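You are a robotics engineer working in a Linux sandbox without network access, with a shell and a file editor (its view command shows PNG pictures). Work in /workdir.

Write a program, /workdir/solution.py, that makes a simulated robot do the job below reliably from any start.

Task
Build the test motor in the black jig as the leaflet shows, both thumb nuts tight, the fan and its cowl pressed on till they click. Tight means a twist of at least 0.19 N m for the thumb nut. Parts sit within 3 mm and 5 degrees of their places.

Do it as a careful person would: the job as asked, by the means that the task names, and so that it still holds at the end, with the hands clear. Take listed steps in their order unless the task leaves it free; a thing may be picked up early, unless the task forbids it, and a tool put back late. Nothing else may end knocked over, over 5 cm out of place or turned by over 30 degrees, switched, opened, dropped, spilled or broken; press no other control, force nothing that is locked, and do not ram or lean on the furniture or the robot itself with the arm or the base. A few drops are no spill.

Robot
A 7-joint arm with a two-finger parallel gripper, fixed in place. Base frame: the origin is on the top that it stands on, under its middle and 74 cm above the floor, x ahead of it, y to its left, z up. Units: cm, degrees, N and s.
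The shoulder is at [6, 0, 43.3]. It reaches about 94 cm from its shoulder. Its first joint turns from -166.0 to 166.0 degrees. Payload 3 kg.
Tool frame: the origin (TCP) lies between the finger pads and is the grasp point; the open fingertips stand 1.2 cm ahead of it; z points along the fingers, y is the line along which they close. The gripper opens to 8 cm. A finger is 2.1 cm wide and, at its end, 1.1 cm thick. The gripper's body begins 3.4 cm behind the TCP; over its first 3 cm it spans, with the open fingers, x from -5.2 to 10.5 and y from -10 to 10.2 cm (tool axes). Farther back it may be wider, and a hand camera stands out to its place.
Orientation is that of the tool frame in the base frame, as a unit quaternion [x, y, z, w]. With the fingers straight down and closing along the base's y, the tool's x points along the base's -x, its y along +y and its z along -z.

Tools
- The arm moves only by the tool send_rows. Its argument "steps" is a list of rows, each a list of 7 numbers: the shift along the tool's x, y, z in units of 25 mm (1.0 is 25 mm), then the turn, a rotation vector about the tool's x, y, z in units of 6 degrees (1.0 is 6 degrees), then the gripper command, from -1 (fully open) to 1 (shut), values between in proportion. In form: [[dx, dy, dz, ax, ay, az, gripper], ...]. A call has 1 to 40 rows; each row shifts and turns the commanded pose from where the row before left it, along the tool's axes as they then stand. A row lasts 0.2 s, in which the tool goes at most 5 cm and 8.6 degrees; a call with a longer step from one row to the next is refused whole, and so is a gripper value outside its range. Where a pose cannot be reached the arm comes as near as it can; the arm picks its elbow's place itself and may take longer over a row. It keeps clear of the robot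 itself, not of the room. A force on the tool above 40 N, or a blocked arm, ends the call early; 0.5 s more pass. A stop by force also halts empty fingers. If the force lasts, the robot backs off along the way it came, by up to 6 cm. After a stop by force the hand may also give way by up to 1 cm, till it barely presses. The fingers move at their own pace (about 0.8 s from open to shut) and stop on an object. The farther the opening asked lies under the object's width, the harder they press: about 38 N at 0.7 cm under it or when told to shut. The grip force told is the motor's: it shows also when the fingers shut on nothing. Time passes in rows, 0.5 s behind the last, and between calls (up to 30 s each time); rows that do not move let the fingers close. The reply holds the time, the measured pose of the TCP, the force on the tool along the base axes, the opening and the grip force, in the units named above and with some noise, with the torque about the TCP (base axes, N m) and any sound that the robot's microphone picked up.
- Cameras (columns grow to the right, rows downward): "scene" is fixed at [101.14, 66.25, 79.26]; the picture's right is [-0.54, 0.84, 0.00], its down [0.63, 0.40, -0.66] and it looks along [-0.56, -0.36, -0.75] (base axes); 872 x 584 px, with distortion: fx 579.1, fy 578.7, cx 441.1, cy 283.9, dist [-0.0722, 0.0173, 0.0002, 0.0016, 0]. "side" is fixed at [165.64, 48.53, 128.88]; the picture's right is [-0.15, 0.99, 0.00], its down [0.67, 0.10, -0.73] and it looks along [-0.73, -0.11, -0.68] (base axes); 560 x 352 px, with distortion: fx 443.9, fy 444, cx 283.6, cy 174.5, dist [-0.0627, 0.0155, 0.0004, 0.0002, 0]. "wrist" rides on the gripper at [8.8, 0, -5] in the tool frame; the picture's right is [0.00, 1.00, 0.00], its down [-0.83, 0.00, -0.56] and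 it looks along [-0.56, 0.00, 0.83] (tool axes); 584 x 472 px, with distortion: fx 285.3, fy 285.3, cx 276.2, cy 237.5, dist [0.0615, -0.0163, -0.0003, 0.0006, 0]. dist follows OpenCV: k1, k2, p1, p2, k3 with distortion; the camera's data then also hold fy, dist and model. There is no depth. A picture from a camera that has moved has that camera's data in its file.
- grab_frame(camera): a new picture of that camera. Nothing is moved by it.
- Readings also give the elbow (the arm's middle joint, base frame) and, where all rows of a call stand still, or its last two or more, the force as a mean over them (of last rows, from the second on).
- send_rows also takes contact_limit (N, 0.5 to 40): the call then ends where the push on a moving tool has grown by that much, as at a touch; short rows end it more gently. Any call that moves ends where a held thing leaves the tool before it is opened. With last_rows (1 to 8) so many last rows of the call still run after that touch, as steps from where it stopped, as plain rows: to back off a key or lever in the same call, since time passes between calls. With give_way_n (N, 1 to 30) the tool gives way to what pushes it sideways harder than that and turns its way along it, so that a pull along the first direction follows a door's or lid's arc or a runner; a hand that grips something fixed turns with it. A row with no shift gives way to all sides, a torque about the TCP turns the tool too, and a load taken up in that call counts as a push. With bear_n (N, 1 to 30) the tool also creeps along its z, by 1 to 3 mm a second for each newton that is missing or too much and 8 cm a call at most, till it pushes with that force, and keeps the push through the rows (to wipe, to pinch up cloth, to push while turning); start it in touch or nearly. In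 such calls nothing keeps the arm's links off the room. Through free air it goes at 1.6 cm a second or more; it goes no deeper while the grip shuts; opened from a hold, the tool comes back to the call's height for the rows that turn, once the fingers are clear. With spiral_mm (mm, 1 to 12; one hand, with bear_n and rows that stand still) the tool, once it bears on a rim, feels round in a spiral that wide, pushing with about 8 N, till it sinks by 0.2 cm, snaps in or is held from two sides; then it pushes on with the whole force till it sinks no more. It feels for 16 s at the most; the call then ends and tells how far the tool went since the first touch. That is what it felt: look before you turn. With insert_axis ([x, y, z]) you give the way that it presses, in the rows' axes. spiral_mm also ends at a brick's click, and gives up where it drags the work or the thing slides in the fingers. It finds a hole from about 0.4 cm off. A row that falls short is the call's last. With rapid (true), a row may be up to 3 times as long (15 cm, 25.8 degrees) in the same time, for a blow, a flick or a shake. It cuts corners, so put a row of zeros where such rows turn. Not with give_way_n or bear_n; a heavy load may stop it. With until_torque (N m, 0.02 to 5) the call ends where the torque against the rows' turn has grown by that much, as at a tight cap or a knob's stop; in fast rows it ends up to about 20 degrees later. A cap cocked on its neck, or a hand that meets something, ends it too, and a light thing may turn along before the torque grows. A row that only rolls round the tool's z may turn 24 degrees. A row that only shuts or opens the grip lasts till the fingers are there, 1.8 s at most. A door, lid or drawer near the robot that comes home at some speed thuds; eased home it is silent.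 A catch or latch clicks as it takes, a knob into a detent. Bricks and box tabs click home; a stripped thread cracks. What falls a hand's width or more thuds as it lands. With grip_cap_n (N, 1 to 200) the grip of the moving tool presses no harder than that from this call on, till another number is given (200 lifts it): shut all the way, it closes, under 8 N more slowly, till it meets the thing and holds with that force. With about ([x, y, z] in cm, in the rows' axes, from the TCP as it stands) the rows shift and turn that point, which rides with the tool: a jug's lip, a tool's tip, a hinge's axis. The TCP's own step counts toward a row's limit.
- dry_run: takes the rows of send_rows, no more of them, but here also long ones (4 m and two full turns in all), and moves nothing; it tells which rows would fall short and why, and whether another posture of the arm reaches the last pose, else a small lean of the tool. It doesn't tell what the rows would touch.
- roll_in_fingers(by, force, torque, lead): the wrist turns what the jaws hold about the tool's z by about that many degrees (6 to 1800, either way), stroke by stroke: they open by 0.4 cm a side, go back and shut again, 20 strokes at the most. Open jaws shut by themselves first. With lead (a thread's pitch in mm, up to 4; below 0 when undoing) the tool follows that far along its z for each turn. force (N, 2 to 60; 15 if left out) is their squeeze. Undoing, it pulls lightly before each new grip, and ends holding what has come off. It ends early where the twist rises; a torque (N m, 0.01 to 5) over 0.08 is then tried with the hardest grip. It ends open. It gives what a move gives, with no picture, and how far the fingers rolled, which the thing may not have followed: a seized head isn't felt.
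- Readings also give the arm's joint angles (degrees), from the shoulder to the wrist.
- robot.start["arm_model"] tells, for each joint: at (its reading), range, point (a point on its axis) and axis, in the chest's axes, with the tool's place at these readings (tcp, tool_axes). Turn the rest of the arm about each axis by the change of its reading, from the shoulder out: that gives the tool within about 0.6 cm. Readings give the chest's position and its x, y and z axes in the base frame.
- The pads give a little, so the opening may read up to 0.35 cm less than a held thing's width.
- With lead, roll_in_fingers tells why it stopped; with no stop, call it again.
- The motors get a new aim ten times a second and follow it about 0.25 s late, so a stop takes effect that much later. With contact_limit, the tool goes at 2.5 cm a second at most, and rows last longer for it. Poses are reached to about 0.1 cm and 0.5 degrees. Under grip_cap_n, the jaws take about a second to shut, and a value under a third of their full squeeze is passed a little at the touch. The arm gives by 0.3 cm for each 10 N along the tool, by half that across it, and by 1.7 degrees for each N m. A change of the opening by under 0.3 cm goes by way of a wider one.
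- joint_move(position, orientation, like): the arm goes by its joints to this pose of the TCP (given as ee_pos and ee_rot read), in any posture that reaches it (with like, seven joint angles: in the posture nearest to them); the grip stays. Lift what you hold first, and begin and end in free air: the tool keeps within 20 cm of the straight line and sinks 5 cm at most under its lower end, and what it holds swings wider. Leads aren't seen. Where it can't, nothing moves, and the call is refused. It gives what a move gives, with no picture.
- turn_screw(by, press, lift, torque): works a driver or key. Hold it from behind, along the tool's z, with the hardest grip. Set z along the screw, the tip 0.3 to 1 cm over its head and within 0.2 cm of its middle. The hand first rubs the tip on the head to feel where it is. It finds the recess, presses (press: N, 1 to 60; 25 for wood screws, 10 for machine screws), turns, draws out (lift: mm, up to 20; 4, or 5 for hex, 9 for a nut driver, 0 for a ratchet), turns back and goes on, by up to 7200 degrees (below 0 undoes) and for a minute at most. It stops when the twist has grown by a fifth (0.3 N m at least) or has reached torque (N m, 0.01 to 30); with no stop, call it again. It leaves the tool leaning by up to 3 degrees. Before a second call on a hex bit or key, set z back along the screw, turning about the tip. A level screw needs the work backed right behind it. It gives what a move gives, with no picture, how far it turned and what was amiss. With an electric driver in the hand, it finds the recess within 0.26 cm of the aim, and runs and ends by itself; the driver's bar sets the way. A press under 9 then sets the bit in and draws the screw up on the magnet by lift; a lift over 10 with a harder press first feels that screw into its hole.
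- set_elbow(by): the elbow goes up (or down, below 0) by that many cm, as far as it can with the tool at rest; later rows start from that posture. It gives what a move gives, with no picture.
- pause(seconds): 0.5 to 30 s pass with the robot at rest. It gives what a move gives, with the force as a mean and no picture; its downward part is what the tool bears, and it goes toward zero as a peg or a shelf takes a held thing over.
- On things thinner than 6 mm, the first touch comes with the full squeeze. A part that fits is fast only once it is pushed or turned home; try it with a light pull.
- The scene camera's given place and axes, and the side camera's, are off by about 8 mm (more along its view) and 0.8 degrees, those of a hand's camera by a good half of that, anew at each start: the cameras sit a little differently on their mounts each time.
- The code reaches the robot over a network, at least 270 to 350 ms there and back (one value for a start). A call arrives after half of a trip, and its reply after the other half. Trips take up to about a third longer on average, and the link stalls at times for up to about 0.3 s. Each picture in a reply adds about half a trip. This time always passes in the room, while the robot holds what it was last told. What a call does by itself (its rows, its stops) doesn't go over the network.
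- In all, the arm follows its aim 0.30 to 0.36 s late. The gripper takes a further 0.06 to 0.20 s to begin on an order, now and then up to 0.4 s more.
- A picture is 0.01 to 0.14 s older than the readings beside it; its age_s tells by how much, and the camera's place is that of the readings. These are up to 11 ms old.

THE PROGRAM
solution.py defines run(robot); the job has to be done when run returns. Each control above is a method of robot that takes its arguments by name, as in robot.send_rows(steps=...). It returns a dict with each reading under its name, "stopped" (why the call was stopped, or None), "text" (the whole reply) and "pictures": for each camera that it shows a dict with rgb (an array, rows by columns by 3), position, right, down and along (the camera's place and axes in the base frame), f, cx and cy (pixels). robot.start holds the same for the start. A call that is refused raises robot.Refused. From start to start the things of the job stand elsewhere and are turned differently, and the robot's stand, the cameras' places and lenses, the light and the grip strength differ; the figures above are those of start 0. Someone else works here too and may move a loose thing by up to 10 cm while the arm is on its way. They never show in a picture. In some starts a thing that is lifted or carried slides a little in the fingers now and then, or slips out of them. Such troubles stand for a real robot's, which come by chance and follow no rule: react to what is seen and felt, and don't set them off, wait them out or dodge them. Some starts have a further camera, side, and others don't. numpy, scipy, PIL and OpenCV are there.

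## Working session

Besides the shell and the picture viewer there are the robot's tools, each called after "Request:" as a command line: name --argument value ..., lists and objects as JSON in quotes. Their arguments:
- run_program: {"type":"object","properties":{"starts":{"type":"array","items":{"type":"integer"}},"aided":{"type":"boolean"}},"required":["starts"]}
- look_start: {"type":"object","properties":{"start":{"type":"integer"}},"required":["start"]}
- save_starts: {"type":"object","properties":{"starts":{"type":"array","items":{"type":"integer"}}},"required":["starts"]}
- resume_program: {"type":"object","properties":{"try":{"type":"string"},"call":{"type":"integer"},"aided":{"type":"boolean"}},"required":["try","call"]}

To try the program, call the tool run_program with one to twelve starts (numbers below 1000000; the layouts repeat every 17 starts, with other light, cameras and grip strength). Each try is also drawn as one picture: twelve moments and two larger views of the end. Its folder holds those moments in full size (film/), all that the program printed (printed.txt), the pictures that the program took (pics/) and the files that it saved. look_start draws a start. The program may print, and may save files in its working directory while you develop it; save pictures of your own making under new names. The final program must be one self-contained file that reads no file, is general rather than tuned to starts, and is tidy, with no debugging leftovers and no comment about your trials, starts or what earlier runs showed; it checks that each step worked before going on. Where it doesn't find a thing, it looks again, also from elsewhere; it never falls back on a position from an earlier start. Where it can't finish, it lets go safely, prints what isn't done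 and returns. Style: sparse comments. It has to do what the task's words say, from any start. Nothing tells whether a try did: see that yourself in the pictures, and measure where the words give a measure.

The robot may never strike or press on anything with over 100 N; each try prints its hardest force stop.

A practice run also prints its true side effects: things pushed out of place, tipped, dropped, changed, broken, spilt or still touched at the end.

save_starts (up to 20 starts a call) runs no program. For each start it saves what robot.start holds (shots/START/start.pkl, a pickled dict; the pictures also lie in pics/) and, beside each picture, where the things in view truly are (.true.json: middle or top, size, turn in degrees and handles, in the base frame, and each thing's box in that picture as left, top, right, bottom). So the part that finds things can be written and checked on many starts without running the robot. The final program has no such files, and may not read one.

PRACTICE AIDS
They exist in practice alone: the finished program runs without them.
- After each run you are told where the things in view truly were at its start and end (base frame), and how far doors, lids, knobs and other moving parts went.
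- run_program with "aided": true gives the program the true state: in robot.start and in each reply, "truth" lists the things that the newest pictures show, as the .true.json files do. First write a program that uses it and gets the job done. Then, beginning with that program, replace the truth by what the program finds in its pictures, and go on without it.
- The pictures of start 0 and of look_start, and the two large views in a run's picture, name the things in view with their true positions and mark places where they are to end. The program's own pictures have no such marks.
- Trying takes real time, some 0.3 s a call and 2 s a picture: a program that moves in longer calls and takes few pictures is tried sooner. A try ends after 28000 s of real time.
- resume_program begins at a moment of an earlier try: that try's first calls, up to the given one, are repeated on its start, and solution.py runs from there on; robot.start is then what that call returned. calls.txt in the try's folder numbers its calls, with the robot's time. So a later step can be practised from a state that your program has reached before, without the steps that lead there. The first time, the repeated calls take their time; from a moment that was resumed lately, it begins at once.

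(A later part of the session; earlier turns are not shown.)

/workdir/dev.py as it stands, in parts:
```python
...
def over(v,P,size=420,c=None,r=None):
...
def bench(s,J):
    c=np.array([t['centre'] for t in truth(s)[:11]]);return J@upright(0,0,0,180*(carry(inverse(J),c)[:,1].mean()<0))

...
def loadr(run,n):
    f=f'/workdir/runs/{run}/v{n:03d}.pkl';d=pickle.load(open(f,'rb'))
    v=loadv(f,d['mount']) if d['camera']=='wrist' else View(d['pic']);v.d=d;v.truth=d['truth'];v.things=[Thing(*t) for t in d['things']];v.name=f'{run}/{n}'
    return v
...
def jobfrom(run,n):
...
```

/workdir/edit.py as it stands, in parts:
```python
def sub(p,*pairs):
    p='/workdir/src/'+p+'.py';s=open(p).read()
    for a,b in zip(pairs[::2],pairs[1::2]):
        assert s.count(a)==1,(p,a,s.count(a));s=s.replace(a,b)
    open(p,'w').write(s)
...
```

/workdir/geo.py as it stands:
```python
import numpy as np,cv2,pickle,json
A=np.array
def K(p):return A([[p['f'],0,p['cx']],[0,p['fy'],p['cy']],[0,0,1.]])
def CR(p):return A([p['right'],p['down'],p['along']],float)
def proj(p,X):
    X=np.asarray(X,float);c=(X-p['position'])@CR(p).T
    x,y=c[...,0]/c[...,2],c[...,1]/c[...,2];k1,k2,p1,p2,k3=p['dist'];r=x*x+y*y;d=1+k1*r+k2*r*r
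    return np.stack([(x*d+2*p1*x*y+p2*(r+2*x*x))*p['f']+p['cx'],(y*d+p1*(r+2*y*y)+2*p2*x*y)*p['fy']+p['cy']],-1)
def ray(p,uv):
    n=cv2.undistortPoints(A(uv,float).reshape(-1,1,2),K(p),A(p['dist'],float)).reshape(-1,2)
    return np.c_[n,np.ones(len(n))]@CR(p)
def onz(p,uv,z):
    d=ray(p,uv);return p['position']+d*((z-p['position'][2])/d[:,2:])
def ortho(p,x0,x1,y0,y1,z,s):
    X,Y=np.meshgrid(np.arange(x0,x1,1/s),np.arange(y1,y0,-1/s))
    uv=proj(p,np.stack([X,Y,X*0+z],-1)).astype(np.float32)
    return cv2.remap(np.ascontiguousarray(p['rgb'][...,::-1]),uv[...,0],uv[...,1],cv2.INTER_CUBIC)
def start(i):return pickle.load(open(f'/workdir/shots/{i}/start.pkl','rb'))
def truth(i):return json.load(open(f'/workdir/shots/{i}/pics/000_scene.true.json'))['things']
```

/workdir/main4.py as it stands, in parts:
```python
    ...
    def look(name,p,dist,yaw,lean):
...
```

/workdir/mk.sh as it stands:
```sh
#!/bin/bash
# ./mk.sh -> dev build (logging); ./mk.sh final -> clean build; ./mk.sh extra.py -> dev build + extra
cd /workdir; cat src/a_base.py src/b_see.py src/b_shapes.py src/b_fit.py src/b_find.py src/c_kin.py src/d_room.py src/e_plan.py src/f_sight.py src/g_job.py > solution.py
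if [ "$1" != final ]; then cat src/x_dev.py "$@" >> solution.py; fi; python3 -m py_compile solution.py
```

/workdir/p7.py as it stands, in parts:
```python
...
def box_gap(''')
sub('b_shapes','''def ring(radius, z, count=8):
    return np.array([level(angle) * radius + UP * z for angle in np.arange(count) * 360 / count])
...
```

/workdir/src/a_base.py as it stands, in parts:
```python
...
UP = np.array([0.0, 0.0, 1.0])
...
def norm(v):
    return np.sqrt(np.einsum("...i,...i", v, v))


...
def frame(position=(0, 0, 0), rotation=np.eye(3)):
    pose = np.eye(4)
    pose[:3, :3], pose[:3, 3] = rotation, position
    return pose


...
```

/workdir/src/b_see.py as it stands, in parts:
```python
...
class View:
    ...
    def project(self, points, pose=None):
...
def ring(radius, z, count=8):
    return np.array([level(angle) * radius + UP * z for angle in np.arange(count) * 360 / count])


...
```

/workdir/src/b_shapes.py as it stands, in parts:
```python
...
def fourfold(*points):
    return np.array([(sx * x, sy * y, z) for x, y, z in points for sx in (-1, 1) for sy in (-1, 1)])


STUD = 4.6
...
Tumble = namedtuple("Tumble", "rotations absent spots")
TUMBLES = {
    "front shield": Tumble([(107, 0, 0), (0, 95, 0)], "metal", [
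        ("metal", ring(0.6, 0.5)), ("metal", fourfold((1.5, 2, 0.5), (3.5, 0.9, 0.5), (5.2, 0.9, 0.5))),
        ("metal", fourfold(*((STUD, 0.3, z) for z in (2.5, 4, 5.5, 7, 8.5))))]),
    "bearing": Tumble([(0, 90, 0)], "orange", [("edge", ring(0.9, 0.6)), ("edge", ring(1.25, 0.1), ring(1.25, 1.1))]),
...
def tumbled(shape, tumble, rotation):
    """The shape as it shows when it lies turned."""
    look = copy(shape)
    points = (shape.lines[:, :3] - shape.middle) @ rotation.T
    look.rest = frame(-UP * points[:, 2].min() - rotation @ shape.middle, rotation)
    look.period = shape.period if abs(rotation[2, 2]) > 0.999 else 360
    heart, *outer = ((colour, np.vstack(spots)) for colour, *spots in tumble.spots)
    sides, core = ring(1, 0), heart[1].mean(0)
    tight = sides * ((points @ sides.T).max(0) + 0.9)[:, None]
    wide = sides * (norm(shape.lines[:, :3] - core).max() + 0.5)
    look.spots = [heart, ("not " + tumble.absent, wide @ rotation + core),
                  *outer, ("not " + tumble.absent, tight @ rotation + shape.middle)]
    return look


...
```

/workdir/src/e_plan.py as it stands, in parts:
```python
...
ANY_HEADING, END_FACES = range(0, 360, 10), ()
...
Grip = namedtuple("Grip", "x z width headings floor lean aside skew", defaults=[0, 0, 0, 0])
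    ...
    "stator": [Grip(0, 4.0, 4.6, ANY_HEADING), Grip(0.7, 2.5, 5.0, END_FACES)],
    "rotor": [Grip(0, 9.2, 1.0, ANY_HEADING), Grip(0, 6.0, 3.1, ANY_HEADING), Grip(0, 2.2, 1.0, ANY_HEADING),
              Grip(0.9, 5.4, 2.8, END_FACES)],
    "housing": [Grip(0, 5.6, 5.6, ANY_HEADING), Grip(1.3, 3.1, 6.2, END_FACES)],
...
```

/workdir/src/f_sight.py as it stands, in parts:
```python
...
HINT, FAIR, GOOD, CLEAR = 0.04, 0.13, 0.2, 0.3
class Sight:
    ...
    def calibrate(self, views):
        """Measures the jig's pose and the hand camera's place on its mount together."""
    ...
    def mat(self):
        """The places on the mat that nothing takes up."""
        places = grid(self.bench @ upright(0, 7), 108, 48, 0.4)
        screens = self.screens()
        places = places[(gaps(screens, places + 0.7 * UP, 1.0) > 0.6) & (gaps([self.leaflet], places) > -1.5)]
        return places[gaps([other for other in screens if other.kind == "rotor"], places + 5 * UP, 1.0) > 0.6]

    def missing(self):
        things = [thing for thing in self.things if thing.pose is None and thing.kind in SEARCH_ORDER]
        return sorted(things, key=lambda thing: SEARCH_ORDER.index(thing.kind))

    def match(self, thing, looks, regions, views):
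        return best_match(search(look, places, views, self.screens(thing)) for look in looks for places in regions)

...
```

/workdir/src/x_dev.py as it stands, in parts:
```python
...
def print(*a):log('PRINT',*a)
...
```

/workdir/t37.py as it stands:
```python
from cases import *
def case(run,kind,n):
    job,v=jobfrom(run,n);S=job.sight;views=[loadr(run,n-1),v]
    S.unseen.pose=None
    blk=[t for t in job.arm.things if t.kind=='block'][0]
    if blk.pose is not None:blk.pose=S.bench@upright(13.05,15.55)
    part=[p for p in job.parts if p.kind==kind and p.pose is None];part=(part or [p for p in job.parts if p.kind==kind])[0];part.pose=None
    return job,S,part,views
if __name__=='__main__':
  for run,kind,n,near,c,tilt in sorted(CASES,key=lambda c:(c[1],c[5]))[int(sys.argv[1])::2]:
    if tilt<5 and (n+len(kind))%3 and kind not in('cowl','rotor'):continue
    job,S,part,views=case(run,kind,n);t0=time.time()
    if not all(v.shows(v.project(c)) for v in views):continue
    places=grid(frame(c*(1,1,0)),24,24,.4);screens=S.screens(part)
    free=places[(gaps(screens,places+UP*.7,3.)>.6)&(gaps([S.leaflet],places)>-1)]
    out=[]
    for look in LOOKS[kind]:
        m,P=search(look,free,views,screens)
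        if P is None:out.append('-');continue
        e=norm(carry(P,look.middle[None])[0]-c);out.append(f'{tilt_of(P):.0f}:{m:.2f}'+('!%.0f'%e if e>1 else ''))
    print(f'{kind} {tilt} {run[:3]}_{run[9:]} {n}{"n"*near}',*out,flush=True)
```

```bash
cd /workdir; cat > p8.py <<'E'
from edit import *
sub('b_shapes','''    "front shield": Tumble([(107, 0, 0), (0, 95, 0)], "metal", [
        ("metal", ring(0.6, 0.5)), ("metal", fourfold((1.5, 2, 0.5), (3.5, 0.9, 0.5), (5.2, 0.9, 0.5))),
        ("metal", fourfold(*((STUD, 0.3, z) for z in (2.5, 4, 5.5, 7, 8.5))))]),''','''    "front shield": Tumble([(107, 0, 0)], "metal", [
        ("metal", ring(0.6, 0.2)), ("metal", fourfold(*((STUD, 0.3, z) for z in (2.5, 4, 5.5, 7, 8.5))),
                                    list(product((-5.2, -3.4, 3.4, 5.2), (1.2,), (0, 1))), list(product((-1, 1), (2.65,), (0, 1))))]),''')
sub('b_shapes','''    look.rest = frame(-UP * points[:, 2].min() - rotation @ shape.middle, rotation)
    look.period''','''    look.period''')
sub('b_shapes','''    tight = sides *''','''    look.rest = frame(-rotation @ core * (1, 1, 0) - UP * (shape.lines[:, :3] @ rotation[2]).min(), rotation)
    tight = sides *''')
E
cat edit.py; python3 p8.py && python3 t47.py
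```

```text
def sub(p,*pairs):
    p='/workdir/src/'+p+'.py';s=open(p).read()
    for a,b in zip(pairs[::2],pairs[1::2]):
        assert s.count(a)==1,(p,a,s.count(a));s=s.replace(a,b)
    open(p,'w').write(s)
def between(p,a,b,new):
    p='/workdir/src/'+p+'.py';s=open(p).read();i=s.index(a);j=s.index(b,i) if b else len(s)
    open(p,'w').write(s[:i]+new+s[j:])
027_start1 110 support 0.4341455 like [np.float64(0.69), np.float64(0.69), np.float64(0.68), np.float64(0.68), np.float64(0.68)] [-0.165 -0.002  0.057]
   [('metal', np.float32(0.88)), ('not metal', np.float32(0.82)), ('metal', np.float32(1.0)), ('not metal', np.float32(0.74))]
   [('metal', np.float32(0.71)), ('not metal', np.float32(0.88)), ('metal', np.float32(0.97)), ('not metal', np.float32(0.78))]
  nearest 0.21 rank [ 92 133 163] 2899 0.61
     0.68 off 0.3 sup 0.42 0.28 0.0
     0.47 off 13.8 sup 0.11 0.04 15.0
     0.39 off 13.9 sup 0.17 0.05 13.9
     0.39 off 14.9 sup 0.16 0.03 14.8
     0.38 off 16.7 sup 0.16 0.04 17.5
     0.32 off 8.4 sup 0.11 0.0 9.3
     0.31 off 12.7 sup 0.16 0.02 12.5
     0.28 off 7.6 sup 0.1 0.02 7.4
027_start10 32 support 0.4668575 like [np.float64(0.73), np.float64(0.73), np.float64(0.65), np.float64(0.65), np.float64(0.65)] [-0.075  0.017  0.057]
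   [('metal', np.float32(0.81)), ('not metal', np.float32(0.95)), ('metal', np.float32(0.91)), ('not metal', np.float32(1.0))]
   [('metal', np.float32(0.88)), ('not metal', np.float32(0.91)), ('metal', np.float32(0.87)), ('not metal', np.float32(1.0))]
  nearest 0.08 rank [21 62 69] 3640 0.77
     0.67 off 0.4 sup 0.47 0.31 0.0
     0.38 off 4.2 sup 0.1 0.03 3.8
     0.37 off 4.1 sup 0.08 0.02 3.4
     0.33 off 9.7 sup 0.16 0.03 9.7
     0.28 off 21.2 sup 0.15 0.02 22.0
     0.25 off 20.0 sup 0.1 0.01 20.0
     0.25 off 7.5 sup 0.08 0.02 7.5
     0.25 off 10.9 sup 0.15 0.03 10.0
027_start1 54 support 0.31875828 like [np.float64(0.63), np.float64(0.58), np.float64(0.49), np.float64(0.49), np.float64(0.49)] [-0.135  0.027 -0.243]
   [('metal', np.float32(1.0)), ('not metal', np.float32(0.83)), ('metal', np.float32(0.89)), ('not metal', np.float32(0.88))]
   [('metal', np.float32(0.46)), ('not metal', np.float32(0.78)), ('metal', np.float32(0.83)), ('not metal', np.float32(0.88))]
  nearest 0.18 rank [ 43  65 102] 3340 0.65
     0.53 off 0.3 sup 0.24 0.1 0.3
     0.44 off 3.9 sup 0.11 0.02 4.4
     0.36 off 16.6 sup 0.09 0.03 17.2
     0.36 off 7.6 sup 0.09 0.01 7.4
     0.33 off 12.7 sup 0.11 0.02 12.9
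     0.3 off 10.4 sup 0.13 0.02 10.2
     0.3 off 3.8 sup 0.12 0.03 3.4
     0.27 off 10.5 sup 0.15 0.04 11.0
```

```bash
cd /workdir; cat > t46.py <<'E'
from t37 import *
ims=[]
for a in sys.argv[1:]:
    run,n,kind=a.split(':');n=int(n)
    c=[k[4] for k in CASES if k[:3]==(run,kind,n)][0]
    for k in (n-1,n,n+1,n+2):
        v=loadr(run,k);u=v.project(c);r=285*8/norm(c-v.eye)
        ims.append(over(v,c[None],330,c=u,r=r))
    print(a,c)
cv2.imwrite('v/a.png',np.vstack([np.hstack(ims[i:i+4]) for i in range(0,len(ims),4)]))
E
CASES=cases27.pkl python3 t46.py "027_start1:267:rear shield" "027_start3:60:rear shield" "027_start1:91:bearing"
```

```text
027_start1:267:rear shield [62.2  5.5  0.8]
027_start3:60:rear shield [49.  15.1  2.9]
027_start1:91:bearing [65.  11.3  1.3]
```

View /workdir/v/a.png

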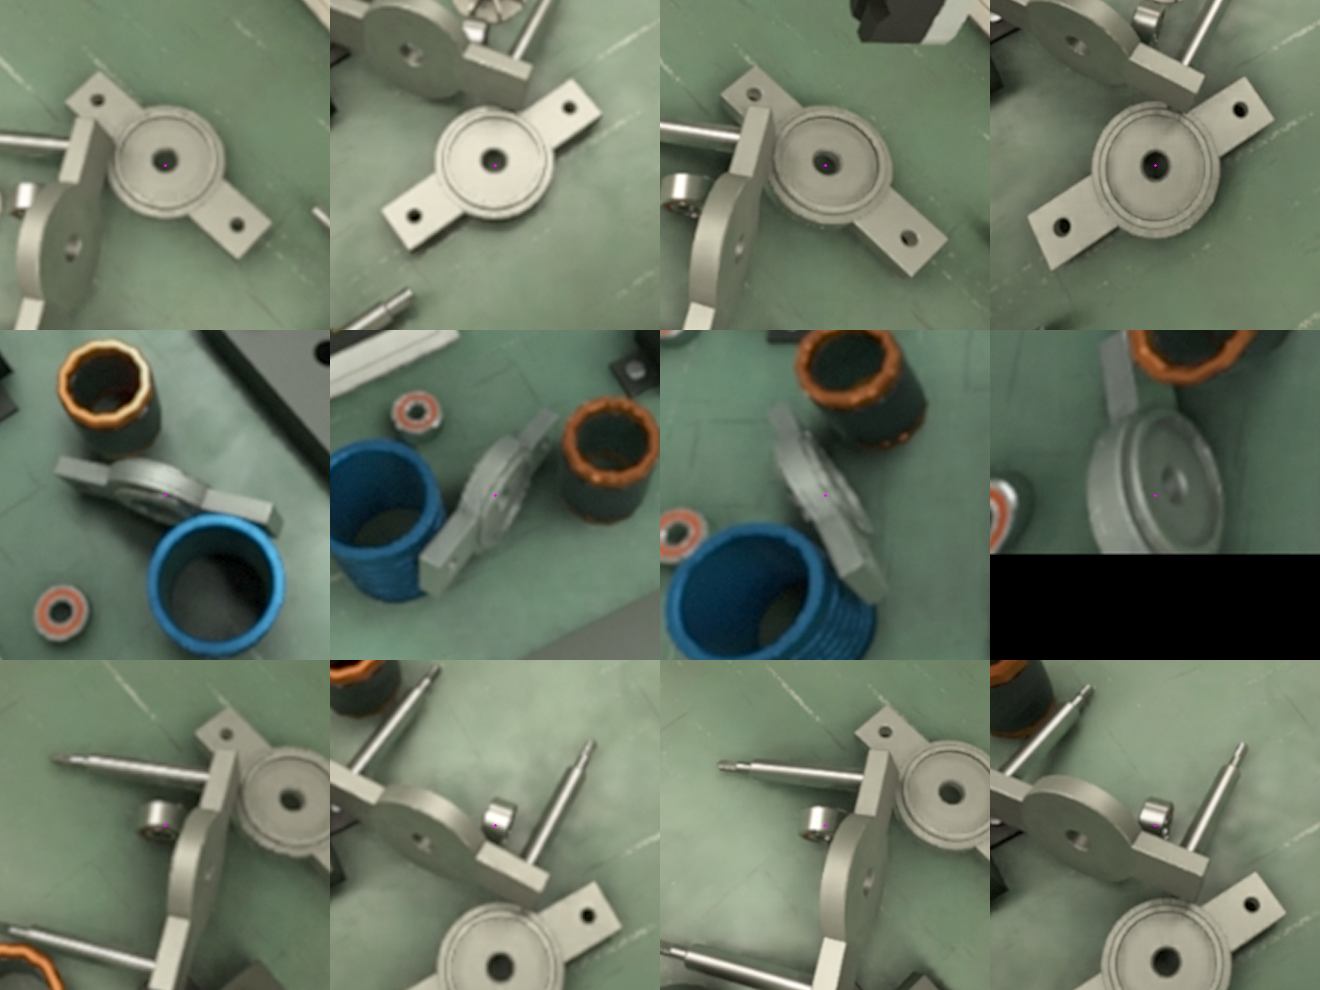

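```bash
cd /workdir; python3 - <<'E'
from edit import *
sub('e_plan','''Grip(0, 2.2, 1.0, ANY_HEADING),
              Grip(0.9, 5.4, 2.8, END_FACES)],''','''Grip(0, 2.2, 1.0, ANY_HEADING)],''')
E
./mk.sh; cat t40.py | head -50; (timeout 500 python3 t40.py 12 rotor "front shield" > o1.txt 2>&1 &  timeout 500 python3 t26.py 0 5 8 12 > o2.txt 2>&1; wait); cut -c1-250 o1.txt o2.txt
```

```text
# Monte-Carlo of righting plans
from dev import *
import geo,sys
W=pickle.load(open('worlds.pkl','rb'))
SEATS=[(s.x,s.z) for s in STEPS]
class R:pass
def setup(s,k):
    B,L=W[s]
    r=R();r.start={**geo.start(s),**pickle.load(open('armstart.pkl','rb'))}
    j=Job(r);a=j.arm;j.sight.place_bench(B);j.sight.unseen.pose=None;j.sight.leaflet.pose=L;a.things.append(Thing('wall',B));j.base=B
    a.things[11].pose=B@upright(13,15.5)
    for i,(p,t) in enumerate(zip(j.parts,truth(s))):
        p.pose=upright(*t['centre'][:2],0,t['yaw'])
        if i<k:p.pose=B@upright(SEATS[i][0],0,SEATS[i][1]);p.loose=False;j.motor.append(p)
    return j
def land(j,part,look,rng):
    start=part.pose[:3,3].copy();part.pose=None;B=j.base
    if start[0]<24 and -14<start[1]<28:start=carry(B,vec((-14,-4,0)))[0]
    obs=j.arm.obstacles()
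    while True:
        c=start+(B[:3,3]-start)*rng.uniform(0,1)**1.3+level(rng.uniform(0,360))*rng.uniform(0,6);d=level(rng.uniform(0,360));yaw=rng.uniform(0,360)
        for step in np.arange(0,12,.1):
            P=upright(*(c+d*step)[:2],0,yaw)@look.rest
            if gaps(obs,carry(P,look.lines[:,:3])).min()>0.02 and gaps(obs,carry(P,look.middle[None]))[0]>.5:
                if inside_bench(B,carry(P,look.middle[None]))[0]>2:part.pose=P;part.shape=look;return step>0
                break
def settle(j,part,P):
    t=tilt_of(P)
    if t<=TIPPING[part.kind]+.1:look=LOOKS[part.kind][0]
    else:look=min(LOOKS[part.kind][1:],key=lambda l:norm(l.rest[2,:3]-P[2,:3]) if part.kind=='front shield' else abs(tilt_of(l.rest)-t))
    c=carry(P,look.middle[None])[0]
    yaw=heading(P[:3,0]) if look is LOOKS[part.kind][0] else heading(P[:3,2])-heading(look.rest[:3,2])
    part.pose=upright(*c[:2],0,yaw)@look.rest;part.shape=look
def play(j,part):
    out=[];a=j.arm
    for n in range(5):
        if part.standing and room(plan_grasp(a,part,GRIPS[part.kind][:1]))>.5:return True,out
        reach=plan_grasp(a,part,any_grip(part))
        if room(reach)<=.25:
            others=sorted((o for o in j.parts if o.loose and o is not part and o.pose is not None),key=lambda o:norm(o.middle-part.middle))
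            for c in range(1,5):
                with without(others[:c]):f=room(plan_grasp(a,part,any_grip(part)))>.25
                if f:break
            if not f:return False,out+['nograsp']
            for o in others[:c]:o.pose=None
            out.append(f'clear{c}');continue
        a.pose=reach.above;j.take(part,reach)
        try:r=j.plan_set_down(GRIPS[part.kind][0])
        except Failed:return False,out+[f'noplace lean {180-tilt_of(reach.pose):.0f}']
        P=r.pose@j.held;sg=lambda H:(180-tilt_of(H))*np.sign(-H[2,0])
Traceback (most recent call last):
  File "/workdir/t40.py", line 55, in <module>
    for k in map(int,sys.argv[2:]):
             ~~~^^^^^^^^^^^^^^^^^^
ValueError: invalid literal for int() with base 10: 'rotor'
0 pick rear shield (-15, 0, 0) 2.2 | down [30. 13.] 2.2 legs 3 | pick rear shield (-52, 0, 0) 2.2 | RAKE bearing -52 12.1 [21. -4.]->[20. 12.] legs 1 | down [31. 14.] 2.2 legs 3 | pick bearing (-15, 0, 0) 0.9 | down [47. 47.] 1.6 legs 2 | / | pick be
5 pick nut (0, 0, 0) 2.5 | down [47. 49.] 2.0 legs 3 | pick nut (-42, 0, 0) 0.6 | down [23. 25.] 1.3 legs 1 | pick rear shield (0, 0, 0) 1.0 | down [42. 45.] 1.4 legs 1 | pick rear shield (-52, 0, 0) 2.2 | RAKE fan -52 11.5 [ 2. 24.]->[20. 15.] legs 
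8 pick rear shield (0, 0, 0) 0.7 | down [66. 12.] 1.3 legs 2 | pick rear shield (0, 0, 0) 2.4 | down [54. 12.] 1.4 legs 1 | pick rear shield (-52, 0, 0) 2.2 | RAKE nut -52 12.1 [16. 20.]->[20.  5.] legs 2 | down [56. 12.] 2.2 legs 2 | / | / | pick re
12 pick rear shield (0, 0, 0) 1.0 | down [26. 32.] 2.4 legs 1 | pick rear shield (-52, 0, 0) 2.2 | RAKE fan -52 12.7 [ 7. 28.]->[20. 16.] legs 1 | down [24. 32.] 2.2 legs 2 | / | pick bearing (-15, 0, 0) 2.2 | down [58. 12.] 1.3 legs 3 | / | pick fan
```

```bash
cd /workdir; (timeout 400 python3 t40.py 14 3 > o1.txt 2>&1 &  timeout 400 python3 t40.py 10 0 > o2.txt 2>&1; wait); cut -c1-200 o1.txt o2.txt; cp -r src src_v4
```

```text
rotor 1 12/14 3.5s
   ['0/w3.1>0/t90', '-52/w1.0>38/t0']
   ['-52/w3.1>38/t0']
   FAIL n4 L11 touch True at [5.8 5.5 1.5] ['nograsp']
   FAIL n11 L7 touch True at [-4.7  5.3  1.5] ['nograsp']
front shield 1 10/10 2.0s
   ['15/w1.1>-74/t18']
   ['15/w1.1>-80/t12']
```

Request:
run_program --starts '[51,54,56,58,59,61,64,67]' --aided true

```text
start 51: the program ran to its end; ended at 1793 s after 503 calls; force stops 0; side effects: none; picture: runs/028_start51/film.png
truly, at the start (base frame, cm): front end shield middle [32.0, 41.6, 4.7], turned 47.0 degrees; ball bearing middle [14.6, 2.9, 0.6], turned 13.0 degrees; wound stator middle [20.8, 33.5, 2.5], turned 15.0 degrees; motor rotor middle [44.8, 18.9, 5.7], turned 28.0 degrees; ball bearing middle [28.1, 24.1, 0.6], turned -167.0 degrees; housing ring middle [20.3, 22.2, 3.1], turned -136.0 degrees; rear end shield middle [67.3, 55.4, 0.8], turned -130.0 degrees; thumb nut middle [28.0, 52.3, 1.5], turned 26.0 degrees; thumb nut middle [51.7, 35.8, 1.5], turned 139.0 degrees; cooling fan middle [54.5, 44.1, 1.0],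 turned 175.0 degrees; fan cowl middle [48.1, 60.8, 1.5], turned 16.0 degrees
truly, at the end (base frame, cm): front end shield middle [39.6, 31.1, 7.7], turned 45.0 degrees; ball bearing middle [39.6, 31.1, 4.4], turned -35.0 degrees; wound stator middle [39.6, 31.1, 6.5], turned -49.0 degrees; motor rotor middle [39.6, 31.1, 7.3], turned 40.0 degrees; ball bearing middle [39.6, 31.1, 9.8], turned -144.0 degrees; housing ring middle [39.6, 31.1, 7.1], turned -61.0 degrees; rear end shield middle [39.6, 31.1, 10.7], turned -135.0 degrees; thumb nut middle [42.9, 34.3, 12.7], turned -83.0 degrees; thumb nut middle [36.3, 27.9, 12.7], turned 1.0 degrees; cooling fan middle [39.6, 31.1, 12.6], turned 169.0 degrees; fan cowl middle [39.6, 31.1, 12.7], turned 1.0 degrees

start 54: the program ran to its end; ended at 1547 s after 424 calls; force stops 0; side effects: none; picture: runs/028_start54/film.png
truly, at the start (base frame, cm): front end shield middle [28.5, -2.7, 4.7], turned -79.0 degrees; ball bearing middle [37.5, -10.5, 0.6], turned 140.0 degrees; wound stator middle [41.9, -4.5, 2.5], turned 180.0 degrees; motor rotor middle [59.6, -11.0, 5.7], turned 75.0 degrees; ball bearing middle [59.6, 25.5, 0.6], turned -4.0 degrees; housing ring middle [45.3, 18.2, 3.1], turned -171.0 degrees; rear end shield middle [74.6, 24.5, 0.8], turned -178.0 degrees; thumb nut middle [90.1, 2.6, 1.5], turned -109.0 degrees; thumb nut middle [50.6, -3.5, 1.5], turned 158.0 degrees; cooling fan middle [72.3, 13.7, 1.0], turned 147.0 degrees; fan cowl middle [69.7, 5.5, 1.5], turned 1.0 degrees
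truly, at the end (base frame, cm): front end shield middle [50.0, 4.0, 7.7], turned 0.0 degrees; ball bearing middle [50.1, 4.0, 4.4], turned -71.0 degrees; wound stator middle [50.0, 4.0, 6.5], turned 143.0 degrees; motor rotor middle [50.1, 4.1, 7.3], turned 95.0 degrees; ball bearing middle [50.1, 4.1, 9.8], turned -83.0 degrees; housing ring middle [50.1, 4.0, 7.1], turned 172.0 degrees; rear end shield middle [50.0, 4.0, 10.7], turned 180.0 degrees; thumb nut middle [54.6, 4.0, 12.7], turned 48.0 degrees; thumb nut middle [45.4, 4.0, 12.7], turned 49.0 degrees; cooling fan middle [50.1, 4.1, 12.6], turned 147.0 degrees; fan cowl middle [50.0, 4.0, 12.7], turned -10.0 degrees

start 56: the program ran to its end; ended at 994 s after 288 calls; force stops 0; side effects: tm rear on the floor; picture: runs/028_start56/film.png
truly, at the start (base frame, cm): front end shield middle [54.2, 25.4, 4.7], turned 11.0 degrees; ball bearing middle [50.6, 60.1, 0.6], turned -15.0 degrees; wound stator middle [63.0, 39.1, 2.5], turned -169.0 degrees; motor rotor middle [51.0, 12.8, 5.7], turned -92.0 degrees; ball bearing middle [34.7, 18.9, 0.6], turned -72.0 degrees; housing ring middle [56.6, 53.6, 3.1], turned -76.0 degrees; rear end shield middle [34.7, 41.9, 0.8], turned 32.0 degrees; thumb nut middle [15.5, 15.5, 1.5], turned -78.0 degrees; thumb nut middle [20.9, 29.9, 1.5], turned -161.0 degrees; cooling fan middle [5.6, 15.1, 1.0], turned 9.0 degrees; fan cowl middle [24.2, 7.7, 1.5], turned 17.0 degrees
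truly, at the end (base frame, cm): front end shield middle [54.2, 25.4, 4.7], turned 11.0 degrees; ball bearing middle [50.6, 60.1, 0.6], turned -15.0 degrees; wound stator middle [63.0, 39.1, 2.5], turned -169.0 degrees; motor rotor middle [51.0, 12.8, 5.7], turned -92.0 degrees; ball bearing middle [34.7, 18.9, 0.6], turned -72.0 degrees; housing ring middle [56.6, 53.6, 3.1], turned -76.0 degrees; rear end shield middle [21.4, 53.0, -73.2], turned 107.0 degrees; thumb nut middle [32.5, 5.3, 1.5], turned -166.0 degrees; thumb nut middle [46.6, 49.5, 1.5], turned 168.0 degrees; cooling fan middle [5.6, 15.1, 1.0], turned 9.0 degrees; fan cowl middle [24.2, 7.7, 1.5], turned 17.0 degrees

start 58: the program ran to its end; ended at 2082 s after 571 calls; force stops 0; side effects: none; picture: runs/028_start58/film.png
truly, at the start (base frame, cm): front end shield middle [78.5, 9.8, 4.7], turned 151.0 degrees; ball bearing middle [85.2, -3.5, 0.6], turned 4.0 degrees; wound stator middle [76.9, -3.8, 2.5], turned -29.0 degrees; motor rotor middle [62.1, -10.1, 5.7], turned 164.0 degrees; ball bearing middle [62.7, -19.6, 0.6], turned -174.0 degrees; housing ring middle [67.0, -26.3, 3.1], turned -94.0 degrees; rear end shield middle [32.3, -5.9, 0.8], turned 19.0 degrees; thumb nut middle [15.3, 3.9, 1.5], turned -5.0 degrees; thumb nut middle [28.0, 8.3, 1.5], turned -68.0 degrees; cooling fan middle [34.1, 5.8, 1.0], turned -84.0 degrees; fan cowl middle [27.9, -24.5, 1.5], turned 19.0 degrees
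truly, at the end (base frame, cm): front end shield middle [49.9, -4.0, 7.7], turned 180.0 degrees; ball bearing middle [50.0, -3.9, 9.8], turned -105.0 degrees; wound stator middle [49.9, -4.0, 6.5], turned -68.0 degrees; motor rotor middle [50.0, -3.9, 7.3], turned -108.0 degrees; ball bearing middle [49.9, -3.9, 4.4], turned 84.0 degrees; housing ring middle [50.0, -4.0, 7.1], turned 6.0 degrees; rear end shield middle [49.9, -4.0, 10.7], turned 0.0 degrees; thumb nut middle [54.5, -4.0, 12.7], turned 140.0 degrees; thumb nut middle [45.3, -4.0, 12.7], turned -92.0 degrees; cooling fan middle [50.0, -3.9, 12.6], turned -104.0 degrees; fan cowl middle [49.9, -4.0, 12.7], turned 59.0 degrees

start 59: the program did not end by itself; ended at 68 s after 37 calls; force stops 0; side effects: none; picture: runs/028_start59/film.png
truly, at the start (base frame, cm): front end shield middle [57.7, -8.6, 4.7], turned 21.0 degrees; ball bearing middle [68.3, 0.5, 0.6], turned 108.0 degrees; wound stator middle [76.4, 15.2, 2.5], turned 130.0 degrees; motor rotor middle [43.7, -2.1, 5.7], turned 44.0 degrees; ball bearing middle [34.0, 7.5, 0.6], turned -178.0 degrees; housing ring middle [81.1, -6.4, 3.1], turned -100.0 degrees; rear end shield middle [50.7, 14.6, 0.8], turned -2.0 degrees; thumb nut middle [12.4, 11.4, 1.5], turned -162.0 degrees; thumb nut middle [29.3, 6.2, 1.5], turned 130.0 degrees; cooling fan middle [38.6, 13.3, 1.0], turned -98.0 degrees; fan cowl middle [27.2, -12.9, 1.5], turned 104.0 degrees; magnifying glass middle [24.0, -30.0, 0.9], turned 165.0 degrees; leaflet middle [67.3, -30.7, 13.3], turned 179.0 degrees
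truly, at the end (base frame, cm): front end shield middle [57.7, -8.6, 4.7], turned 21.0 degrees; ball bearing middle [68.3, 0.5, 0.6], turned 108.0 degrees; wound stator middle [76.4, 15.2, 2.5], turned 130.0 degrees; motor rotor middle [43.7, -2.1, 5.7], turned 44.0 degrees; ball bearing middle [34.0, 7.5, 0.6], turned -178.0 degrees; housing ring middle [81.1, -6.4, 3.1], turned -100.0 degrees; rear end shield middle [50.7, 14.6, 0.8], turned -2.0 degrees; thumb nut middle [12.4, 11.4, 1.5], turned -162.0 degrees; thumb nut middle [29.3, 6.2, 1.5], turned 130.0 degrees; cooling fan middle [38.6, 13.3, 1.0], turned -98.0 degrees; fan cowl middle [27.2, -12.9, 1.5], turned 104.0 degrees; leaflet middle [67.3, -30.7, 13.3], turned 179.0 degrees

start 61: the program ran to its end; ended at 1381 s after 379 calls; force stops 0; side effects: none; picture: runs/028_start61/film.png
truly, at the start (base frame, cm): front end shield middle [37.7, -27.9, 4.7], turned 34.0 degrees; ball bearing middle [22.3, -41.8, 0.6], turned -124.0 degrees; wound stator middle [6.0, -28.9, 2.5], turned 61.0 degrees; motor rotor middle [46.0, -50.9, 5.7], turned 2.0 degrees; ball bearing middle [23.6, -24.7, 0.6], turned -167.0 degrees; housing ring middle [18.8, -30.2, 3.1], turned -60.0 degrees; rear end shield middle [37.0, -56.2, 0.8], turned -31.0 degrees; thumb nut middle [50.2, -58.8, 1.5], turned 148.0 degrees; thumb nut middle [45.2, -65.9, 1.5], turned 42.0 degrees; cooling fan middle [64.0, -52.6, 1.0], turned 121.0 degrees; fan cowl middle [61.7, -39.1, 1.5], turned -153.0 degrees; leaflet middle [41.0, -0.7, 13.3], turned -47.0 degrees
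truly, at the end (base frame, cm): front end shield middle [31.1, -39.6, 7.7], turned 135.0 degrees; ball bearing middle [31.1, -39.6, 4.4], turned -150.0 degrees; wound stator middle [31.0, -39.6, 6.5], turned 19.0 degrees; motor rotor middle [31.1, -39.6, 7.3], turned -3.0 degrees; ball bearing middle [31.1, -39.6, 9.8], turned 137.0 degrees; housing ring middle [31.0, -39.6, 7.1], turned -55.0 degrees; rear end shield middle [31.1, -39.6, 10.7], turned -45.0 degrees; thumb nut middle [34.3, -42.9, 12.7], turned 98.0 degrees; thumb nut middle [27.8, -36.3, 12.7], turned -19.0 degrees; cooling fan middle [31.1, -39.6, 12.6], turned 57.0 degrees; fan cowl middle [31.1, -39.6, 12.7], turned -178.0 degrees; leaflet middle [41.0, -0.7, 13.3], turned -47.0 degrees

start 64: the program ran to its end; ended at 1358 s after 368 calls; force stops 0; side effects: none; picture: runs/028_start64/film.png
truly, at the start (base frame, cm): front end shield middle [50.5, 24.6, 4.7], turned 24.0 degrees; ball bearing middle [46.8, 44.5, 0.6], turned 26.0 degrees; wound stator middle [59.2, 62.9, 2.5], turned 116.0 degrees; motor rotor middle [46.1, 10.2, 5.7], turned -42.0 degrees; ball bearing middle [54.8, 41.2, 0.6], turned 0.0 degrees; housing ring middle [64.2, 44.5, 3.1], turned 96.0 degrees; rear end shield middle [25.1, 7.8, 0.8], turned 76.0 degrees; thumb nut middle [31.7, -3.8, 1.5], turned -169.0 degrees; thumb nut middle [34.8, 17.3, 1.5], turned 86.0 degrees; cooling fan middle [20.0, 26.5, 1.0], turned -3.0 degrees; fan cowl middle [40.2, 0.3, 1.5], turned -154.0 degrees
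truly, at the end (base frame, cm): front end shield middle [38.2, 32.5, 7.7], turned 44.0 degrees; ball bearing middle [38.1, 32.5, 4.4], turned 71.0 degrees; wound stator middle [38.1, 32.5, 6.5], turned -38.0 degrees; motor rotor middle [38.1, 32.5, 7.3], turned -7.0 degrees; ball bearing middle [38.1, 32.5, 9.8], turned 36.0 degrees; housing ring middle [38.2, 32.4, 7.1], turned 100.0 degrees; rear end shield middle [38.2, 32.5, 10.7], turned 44.0 degrees; thumb nut middle [34.9, 29.3, 12.7], turned 23.0 degrees; thumb nut middle [41.4, 35.7, 12.7], turned 21.0 degrees; cooling fan middle [38.1, 32.5, 12.6], turned -117.0 degrees; fan cowl middle [38.2, 32.5, 12.7], turned -119.0 degrees

start 67: the program ran to its end; ended at 1391 s after 384 calls; force stops 0; side effects: none; picture: runs/028_start67/film.png
truly, at the start (base frame, cm): front end shield middle [56.4, -56.2, 4.7], turned 146.0 degrees; ball bearing middle [46.6, -57.9, 0.6], turned 82.0 degrees; wound stator middle [36.1, -68.8, 2.5], turned 155.0 degrees; motor rotor middle [13.8, -31.4, 5.7], turned -27.0 degrees; ball bearing middle [47.4, -50.4, 0.6], turned -21.0 degrees; housing ring middle [45.6, -40.4, 3.1], turned 127.0 degrees; rear end shield middle [2.6, -21.8, 0.8], turned 177.0 degrees; thumb nut middle [20.5, -28.9, 1.5], turned 26.0 degrees; thumb nut middle [35.3, -27.6, 1.5], turned 15.0 degrees; cooling fan middle [27.8, -22.1, 1.0], turned 86.0 degrees; fan cowl middle [22.6, -49.0, 1.5], turned 160.0 degrees
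truly, at the end (base frame, cm): front end shield middle [32.5, -38.1, 7.7], turned 135.0 degrees; ball bearing middle [32.6, -38.1, 4.4], turned 97.0 degrees; wound stator middle [32.6, -38.1, 6.5], turned 130.0 degrees; motor rotor middle [32.6, -38.1, 7.3], turned -11.0 degrees; ball bearing middle [32.6, -38.1, 9.8], turned -19.0 degrees; housing ring middle [32.7, -38.1, 7.1], turned 133.0 degrees; rear end shield middle [32.6, -38.1, 10.7], turned 135.0 degrees; thumb nut middle [29.3, -34.9, 12.7], turned -52.0 degrees; thumb nut middle [35.8, -41.4, 12.7], turned 86.0 degrees; cooling fan middle [32.6, -38.1, 12.6], turned 90.0 degrees; fan cowl middle [32.6, -38.1, 12.7], turned 155.0 degrees
```

```bash
cd /workdir; ls runs/028_start59 | head -30; cat runs/028_start59/printed.txt | tail -20; tail -20 runs/028_start59/log.txt; tail -5 runs/028_start59/calls.txt; echo; cut -c1-220 runs/028_start56/log.txt | head -120
```

```text
calls.txt
film
film.png
log.txt
pics
printed.txt
solution.py
v001.pkl
v002.pkl
v003.pkl
v004.pkl
v005.pkl
v006.pkl
v007.pkl
v008.pkl
v009.pkl
v010.pkl
v011.pkl
v012.pkl
v013.pkl
v014.pkl
v015.pkl
v016.pkl
v017.pkl
[explore] #0 
 calibrate [50.01  6.05  0.  ] yaw 180.0 tilt 0.0 mount [ 9.62 -0.29 -5.6 ] views 16
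33 56.4 s joint_move
34 58.9 s joint_move
35 59.3 s grab_frame
36 66.8 s joint_move
37 67.3 s grab_frame

[explore] #0 
 calibrate [38.18 32.53  0.  ] yaw -135.1 tilt 0.0 mount [ 8.81 -0.24 -4.74] views 16
explore leaflet [-6.89 28.01  0.6 ] yaw 1.6 tilt 30.0 front shield[54.3 25.4] bearing[34.8 18.9] stator[63.2 39. ] rotor[51.1 12.8] bearing[50.5 60.1] housing[56.6 53.6] rear shield[34.8 41.9] nut[20.9 29.9] nut[15.4 15.
[prepare] #46  372s real
 [bring_out] #46 fan 376s real
  [bring_out] #46 nut 440s real
   [pick] #46 nut [20.86 29.93  0.  ] yaw 0.0 tilt 0.0 any True
    recognise v23 nut merit 0.37 moved [0.03 0.01] true-est [ 0.01 -0.04  0.01] foot [0.0, 3.0] tilt 0 yaw -161.0
    recognise v24 nut merit 0.52 moved [0.08 0.08] true-est [-0.07 -0.12  0.01] foot [0.0, 3.0] tilt 0 yaw -161.0
    take (0, 2.7, 2.5) (0, 0, 0) gap 2.42
   pick True w 2.4 lean 0
   [set_down] #56  465s real
    in_hand v25 sup 0.66 change(tool) [ 0.04 -0.04 -0.04] [ 0.1  1.2 -0. ] w 2.4 est yaw 100 tilt 1 true-est [-0.01 -0.12 -0.02] foot [3.5, 6.5] tilt 0 yaw -161.0
    plan_set_down [46.7  49.48  0.  ] yaw 64.9 tilt 0.0 lean 1 gap 2.09
    in_hand v26 sup 0.76 change(tool) [ 0.01  0.   -0.  ] [-0.   0.3 -0. ] w 2.37 est yaw 65 tilt 0 true-est [-0.1  -0.07  0.01] foot [1.9, 5.0] tilt 1 yaw 168.0
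    #62 158s send_rows 3 [46.59 49.51  2.77] F [0.8 1.  1.1] w 2.37 stopped in row 15: 
 [bring_out] #64 fan 484s real
  [bring_out] #64 nut 505s real
   [pick] #64 nut [15.43 15.47  0.  ] yaw 0.0 tilt 0.0 any True
    recognise v27 nut merit 0.57 moved [ 0.02 -0.06] true-est [0.04 0.09 0.01] foot [0.0, 3.0] tilt 0 yaw -78.0
    recognise v28 nut merit 0.36 moved [0.1  0.07] true-est [-0.05  0.02  0.01] foot [0.0, 3.0] tilt 0 yaw -78.0
    take (0, 2.7, 2.5) (-42, 0, 0) gap 0.76
   pick True w 2.37 lean 42
   [set_down] #74  528s real
    in_hand v29 sup 0.56 change(tool) [-0.   -0.04 -1.17] [  0.  -18.4  -0. ] w 2.37 est yaw 0 tilt 18 true-est [-0.37 -0.04 -0.63] foot [2.9, 5.9] tilt 0 yaw -76.0
    plan_set_down [32.45  4.26  0.06] yaw -90.1 tilt 4.4 lean 56 gap 2.07
    in_hand v30 sup 0.67 change(tool) [ 0.01 -0.01  0.03] [-0.  0.  0.] w 2.37 est yaw -90 tilt 4 true-est [ 0.06  0.4  -0.64] foot [1.1, 4.7] tilt 14 yaw -167.0
    #81 226s send_rows 3 [32.4   4.45  2.74] F [-0.3  0.7  0.5] w 2.37 stopped in row 11: 
    [find_again] #83 nut
     search v32 merit 0.56 [32.53  5.3   0.  ] yaw 0.0 tilt 0.0
     search v32 merit 0.16 [32.55  3.69  0.78] yaw 102.1 tilt 78.0
     search v32 merit 0.36 [32.62  5.58  2.97] yaw 180.0 tilt 180.0
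    find_again [32.53  5.3   0.  ] yaw 0.0 tilt 0.0 true-est [-0.04 -0.    0.01] foot [0.0, 3.0] tilt 0 yaw -166.0
 [bring_out] #88 fan 562s real
  [rake] #88 fan  573s real
   recognise v33 nut merit 0.24 moved [ 0.25 -0.37] true-est [-0.28  0.37  0.01] foot [0.0, 3.0] tilt 0 yaw -166.0
   [fetch] #90 rear shield  580s real
    [bring_out] #90 rear shield  580s real
     [pick] #90 rear shield [34.76 41.92  0.  ] yaw 32.3 tilt 0.0 any True
      recognise v34 rear shield merit 0.42 moved [ 0.03 -0.02] true-est [-0.09  0.01  0.  ] foot [0.0, 1.6] tilt 0 yaw 32.0
      recognise v35 rear shield merit 0.45 moved [-0.08 -0.01] true-est [-0.01  0.02  0.  ] foot [0.0, 1.6] tilt 0 yaw 32.0
      take (0, 1.6, 5.7) (0, 0, 0) gap 0.98
     pick True w 5.59 lean 0
     [set_down] #100  603s real
      in_hand v36 sup 0.47 change(tool) [-0.03 -0.02 -0.02] [-0.2 -0.7 -0.1] w 5.59 est yaw 33 tilt 1 true-est [ 0.1  -0.01  0.03] foot [3.3, 4.9] tilt 0 yaw 32.0
      plan_set_down [42.45 45.24  0.  ] yaw -45.1 tilt 0.0 lean 1 gap 1.43
      in_hand v37 sup 0.45 change(tool) [-0.   -0.02  0.03] [ 0.1 -0.7 -0.3] w 5.59 est yaw -45 tilt 1 true-est [-0.07 -0.04  0.03] foot [1.9, 3.7] tilt 1 yaw -46.0
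      #106 318s send_rows 3 [42.4  45.26  1.63] F [ 0.6 -0.3  0.4] w 5.59 stopped in row 16: 
    [pick] #108 rear shield [42.45 45.24  0.  ] yaw -45.1 tilt 0.0 any False
     recognise v38 stator merit 0.47 moved [-0.32 -0.05] true-est [0.14 0.15 0.02] foot [0.0, 5.0] tilt 0 yaw -169.0
     recognise v38 rear shield merit 0.38 moved [-0.07 -0.15] true-est [0.02 0.01 0.  ] foot [0.0, 1.6] tilt 0 yaw -46.0
     recognise v39 rear shield merit 0.56 moved [0.09 0.13] true-est [-0.06 -0.13  0.  ] foot [0.0, 1.6] tilt 0 yaw -46.0
     take (4.3, 1.4, 2.4) (-52, 0, 0) gap 2.22
    pick True w 2.38 lean 52
   in_hand v40 sup 0.65 change(tool) [0.06 0.   0.01] [-0.1  0.5  0.6] w 2.38 est yaw -46 tilt 1 true-est [ 0.01 -0.09 -0.09] foot [3.2, 4.8] tilt 0 yaw -46.0
   #123 373s send_rows 7 [ 1.53 31.33  2.07] F [-0.8  1.4 -1.2] w 2.38 stopped in row 5: 
   !! rake Failed the rear shield met something under the stand
  !! bring_out Failed the rear shield met something under the stand
 !! prepare Failed the rear shield met something under the stand
PRINT Trying again: the rear shield met something under the stand.
[set_down] #124  681s real
 in_hand v41 sup 0.49 change(tool) [-0.65  0.02  0.26] [-0.1 -8.3  0. ] w 2.38 est yaw -90 tilt 8 true-est [-0.1  -0.11 -0.12] foot [-1.5, 1.9] tilt 9 yaw -90.0
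 plan_set_down [28.27 31.14  0.16] yaw -45.8 tilt 3.8 lean 56 gap 2.40
 #126 384s joint_move [22.04 34.26  3.81] F [-0.3 -0.2  0.6] w 0.0 the held thing left the tool heard: thud, thud
 !! set_down Slipped the part slipped out of the fingers
PRINT Trying again: the part slipped out of the fingers.
[find_again] #127 rear shield
 search v55 merit 0.03 [78.7  29.95  1.6 ] yaw -155.1 tilt 180.0
 search v58 merit 0.03 [78.7  29.95  1.6 ] yaw -155.1 tilt 180.0
 !! find_again Failed the rear shield was not found
PRINT Trying again: the rear shield was not found.
[find_again] #163 rear shield
 search v70 merit 0.03 [ 34.67 -15.21   0.  ] yaw 45.1 tilt 0.0
 search v70 merit 0.03 [36.2  28.59  3.  ] yaw 39.1 tilt 0.0
 search v70 merit 0.03 [78.74 30.11  1.6 ] yaw -155.3 tilt 180.0
 search v73 merit 0.03 [36.2  28.59  3.  ] yaw 39.1 tilt 0.0
 search v73 merit 0.03 [78.74 30.11  1.6 ] yaw -155.3 tilt 180.0
 !! find_again Failed the rear shield was not found
PRINT Trying again: the rear shield was not found.
[find_again] #193 rear shield
 search v85 merit 0.04 [ 34.9  -15.33   0.  ] yaw 41.7 tilt 0.0
 search v88 merit 0.04 [43.55 -7.08  0.  ] yaw 37.7 tilt 0.0
 search v90 merit 0.04 [ 41.25 -12.82   1.6 ] yaw 152.1 tilt 0.0
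 examine rear shield v90 merit 0.02 [42.34 -7.3   0.  ] yaw 44.8 tilt 0.0
 !! find_again Failed the rear shield was not found
PRINT Trying again: the rear shield was not found.
[find_again] #227 rear shield
 search v102 merit 0.03 [ 34.5  -15.89   0.  ] yaw 55.5 tilt 0.0
 search v102 merit 0.03 [78.62 29.94  1.6 ] yaw -152.7 tilt 180.0
 search v105 merit 0.03 [43.78 -6.73  0.  ] yaw 49.4 tilt 0.0
 search v105 merit 0.03 [78.62 29.94  1.6 ] yaw -152.7 tilt 180.0
 !! find_again Failed the rear shield was not found
PRINT Trying again: the rear shield was not found.
[find_again] #257 rear shield
 search v117 merit 0.04 [ 34.82 -15.2    0.  ] yaw 44.6 tilt 0.0
 search v117 merit 0.03 [36.24 28.58  3.  ] yaw 39.7 tilt 0.0
 search v117 merit 0.03 [78.72 29.91  1.6 ] yaw -154.6 tilt 180.0
 search v120 merit 0.03 [36.24 28.58  3.  ] yaw 39.7 tilt 0.0
 search v120 merit 0.03 [78.72 29.91  1.6 ] yaw -154.6 tilt 180.0
 !! find_again Failed the rear shield was not found
PRINT Not done: front shield, bearing, stator, rotor, bearing, housing, rear shield, nut, nut, fan, cowl (the rear shield was not found).
END 288 calls 1261s real
```

```bash
cd /workdir; free -m; (dmesg 2>/dev/null | tail -5); cat /sys/fs/cgroup/memory.events /sys/fs/cgroup/memory.max /sys/fs/cgroup/memory.peak 2>/dev/null; ls -la --time-style=full-iso runs/028_start59 | awk '{print $5,$7,$9}' | sed -n '2,12p;24,30p'; for r in runs/028*; do echo $r $(stat -c %y $r/v001.pkl | cut -c12-19) $(stat -c %y $r/log.txt | cut -c12-19) $(grep -m1 '\[prepare\]' $r/log.txt); done; df -h /workdir | tail -1
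```

```text
               total        used        free      shared  buff/cache   available
Mem:            3987         356        3094          13         762        3630
Swap:              0           0           0
4096 18:12:17.387003806 .
4096 18:07:33.674994028 ..
763 00:00:00.000000000 calls.txt
4096 18:12:16.907003789 film
1485963 00:00:00.000000000 film.png
99 18:08:04.674995096 log.txt
4096 18:08:02.265329741 pics
0 18:07:09.711153691 printed.txt
98480 18:07:08.506635141 solution.py
1530965 18:07:12.544382508 v001.pkl
830202 18:07:17.133804815 v002.pkl
830497 18:07:50.762994616 v014.pkl
830323 18:07:54.844061917 v015.pkl
830323 18:07:58.507446054 v016.pkl
830323 18:08:02.291641986 v017.pkl
runs/028_start51 18:07:15 18:38:59 [prepare] #37 348s real
runs/028_start54 18:07:31 18:36:06 [prepare] #37 342s real
runs/028_start56 18:07:37 18:28:36 [prepare] #46 372s real
runs/028_start58 18:07:14 18:43:34 [prepare] #47 401s real
runs/028_start59 18:07:12 18:08:04
runs/028_start61 18:07:12 18:32:46 [prepare] #39 329s real
runs/028_start64 18:07:34 18:32:43 [prepare] #38 350s real
runs/028_start67 18:07:39 18:34:22 [prepare] #35 349s real
/dev/vda        252G  6.7G   75G   9% /
```

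```bash
cd /workdir; cat bench.py; cat > t48.py <<'E'
from bench import *
import resource
rss=lambda:resource.getrusage(resource.RUSAGE_SELF).ru_maxrss//1024
print('start',rss())
run='028_start59';job,v=jobfrom(run,17);S=job.sight
views=[loadr(run,n) for n in range(2,18)];print('views',rss())
ex=pickle.load(open('runs/028_start59/v017.pkl','rb'))
for v in views:v.pose=v.hand@S.mount
S.calibrate(views);print('cal',rss(),S.bench[:3,3])
S.look_round=lambda *a:[]
for t in S.missing():
    t0=time.process_time();m=S.match(t,[t.shape],[S.mat()],views);t.pose=m.pose if m.merit>CLEAR else None;print(t.kind,round(m.merit,2),rss(),round(time.process_time()-t0,1),flush=True)
print({k:(a.dtype,a.nbytes//1024) for k,a in views[0].maps.items()})
E
python3 t48.py
```

```text
from dev import *
import sys
RUNS=sorted(d[5:] for d in glob.glob('runs/02[0126]_*'))
def survey(run):
    n=1;ds=[]
    while True:
        d=pickle.load(open(f'runs/{run}/v{n:03d}.pkl','rb'))
        T={t[0]:t[1] for t in d['things']}
        if T['unseen'] is None and T['jig'] is not None:break
        if d['camera']=='wrist':ds.append(n)
        n+=1
    job,v=jobfrom(run,n);s=int(run.split('start')[1])%17
    views=[loadv(f'/workdir/runs/{run}/v{k:03d}.pkl',d['mount']) for k in ds]
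    block=[t for t in job.arm.things if t.kind=='block'][0]
    true=[upright(*t['centre'][:2],0,t['yaw']) for t in truth(s)[:11]]
    return job,views,true,block
start 93
views 191
cal 301 [50.008  6.05   0.   ]
housing 0.67 380 1.9
stator 0.41 418 1.5
bearing 0.6 456 1.2
bearing 0.49 464 1.0
nut 0.59 489 1.2
nut 0.36 495 1.2
rear shield 0.4 583 3.5
front shield 0.37 606 3.2
cowl 0.29 606 2.3
block 0.33 606 3.2
fan 0.52 606 1.6
rotor 0.3 606 1.7
{'tones': (dtype('float32'), 3230), 'edge': (dtype('float32'), 1076), 'pale': (dtype('float32'), 1076), 'metal': (dtype('float32'), 1076), 'smooth': (dtype('float32'), 1076), 'yellow': (dtype('float32'), 1076), 'grey': (dtype('float32'), 1076), 'blue': (dtype('float32'), 1076), 'copper': (dtype('float32'), 1076), 'dark': (dtype('float32'), 1076), 'orange': (dtype('float32'), 1076), 'mat': (dtype('float32'), 1076), 'not orange': (dtype('float32'), 1076), 'not yellow': (dtype('float32'), 1076), 'not pale': (dtype('float32'), 1076), 'black': (dtype('float32'), 1076), 'not black': (dtype('float32'), 1076), 'not grey': (dtype('float32'), 1076)}
```

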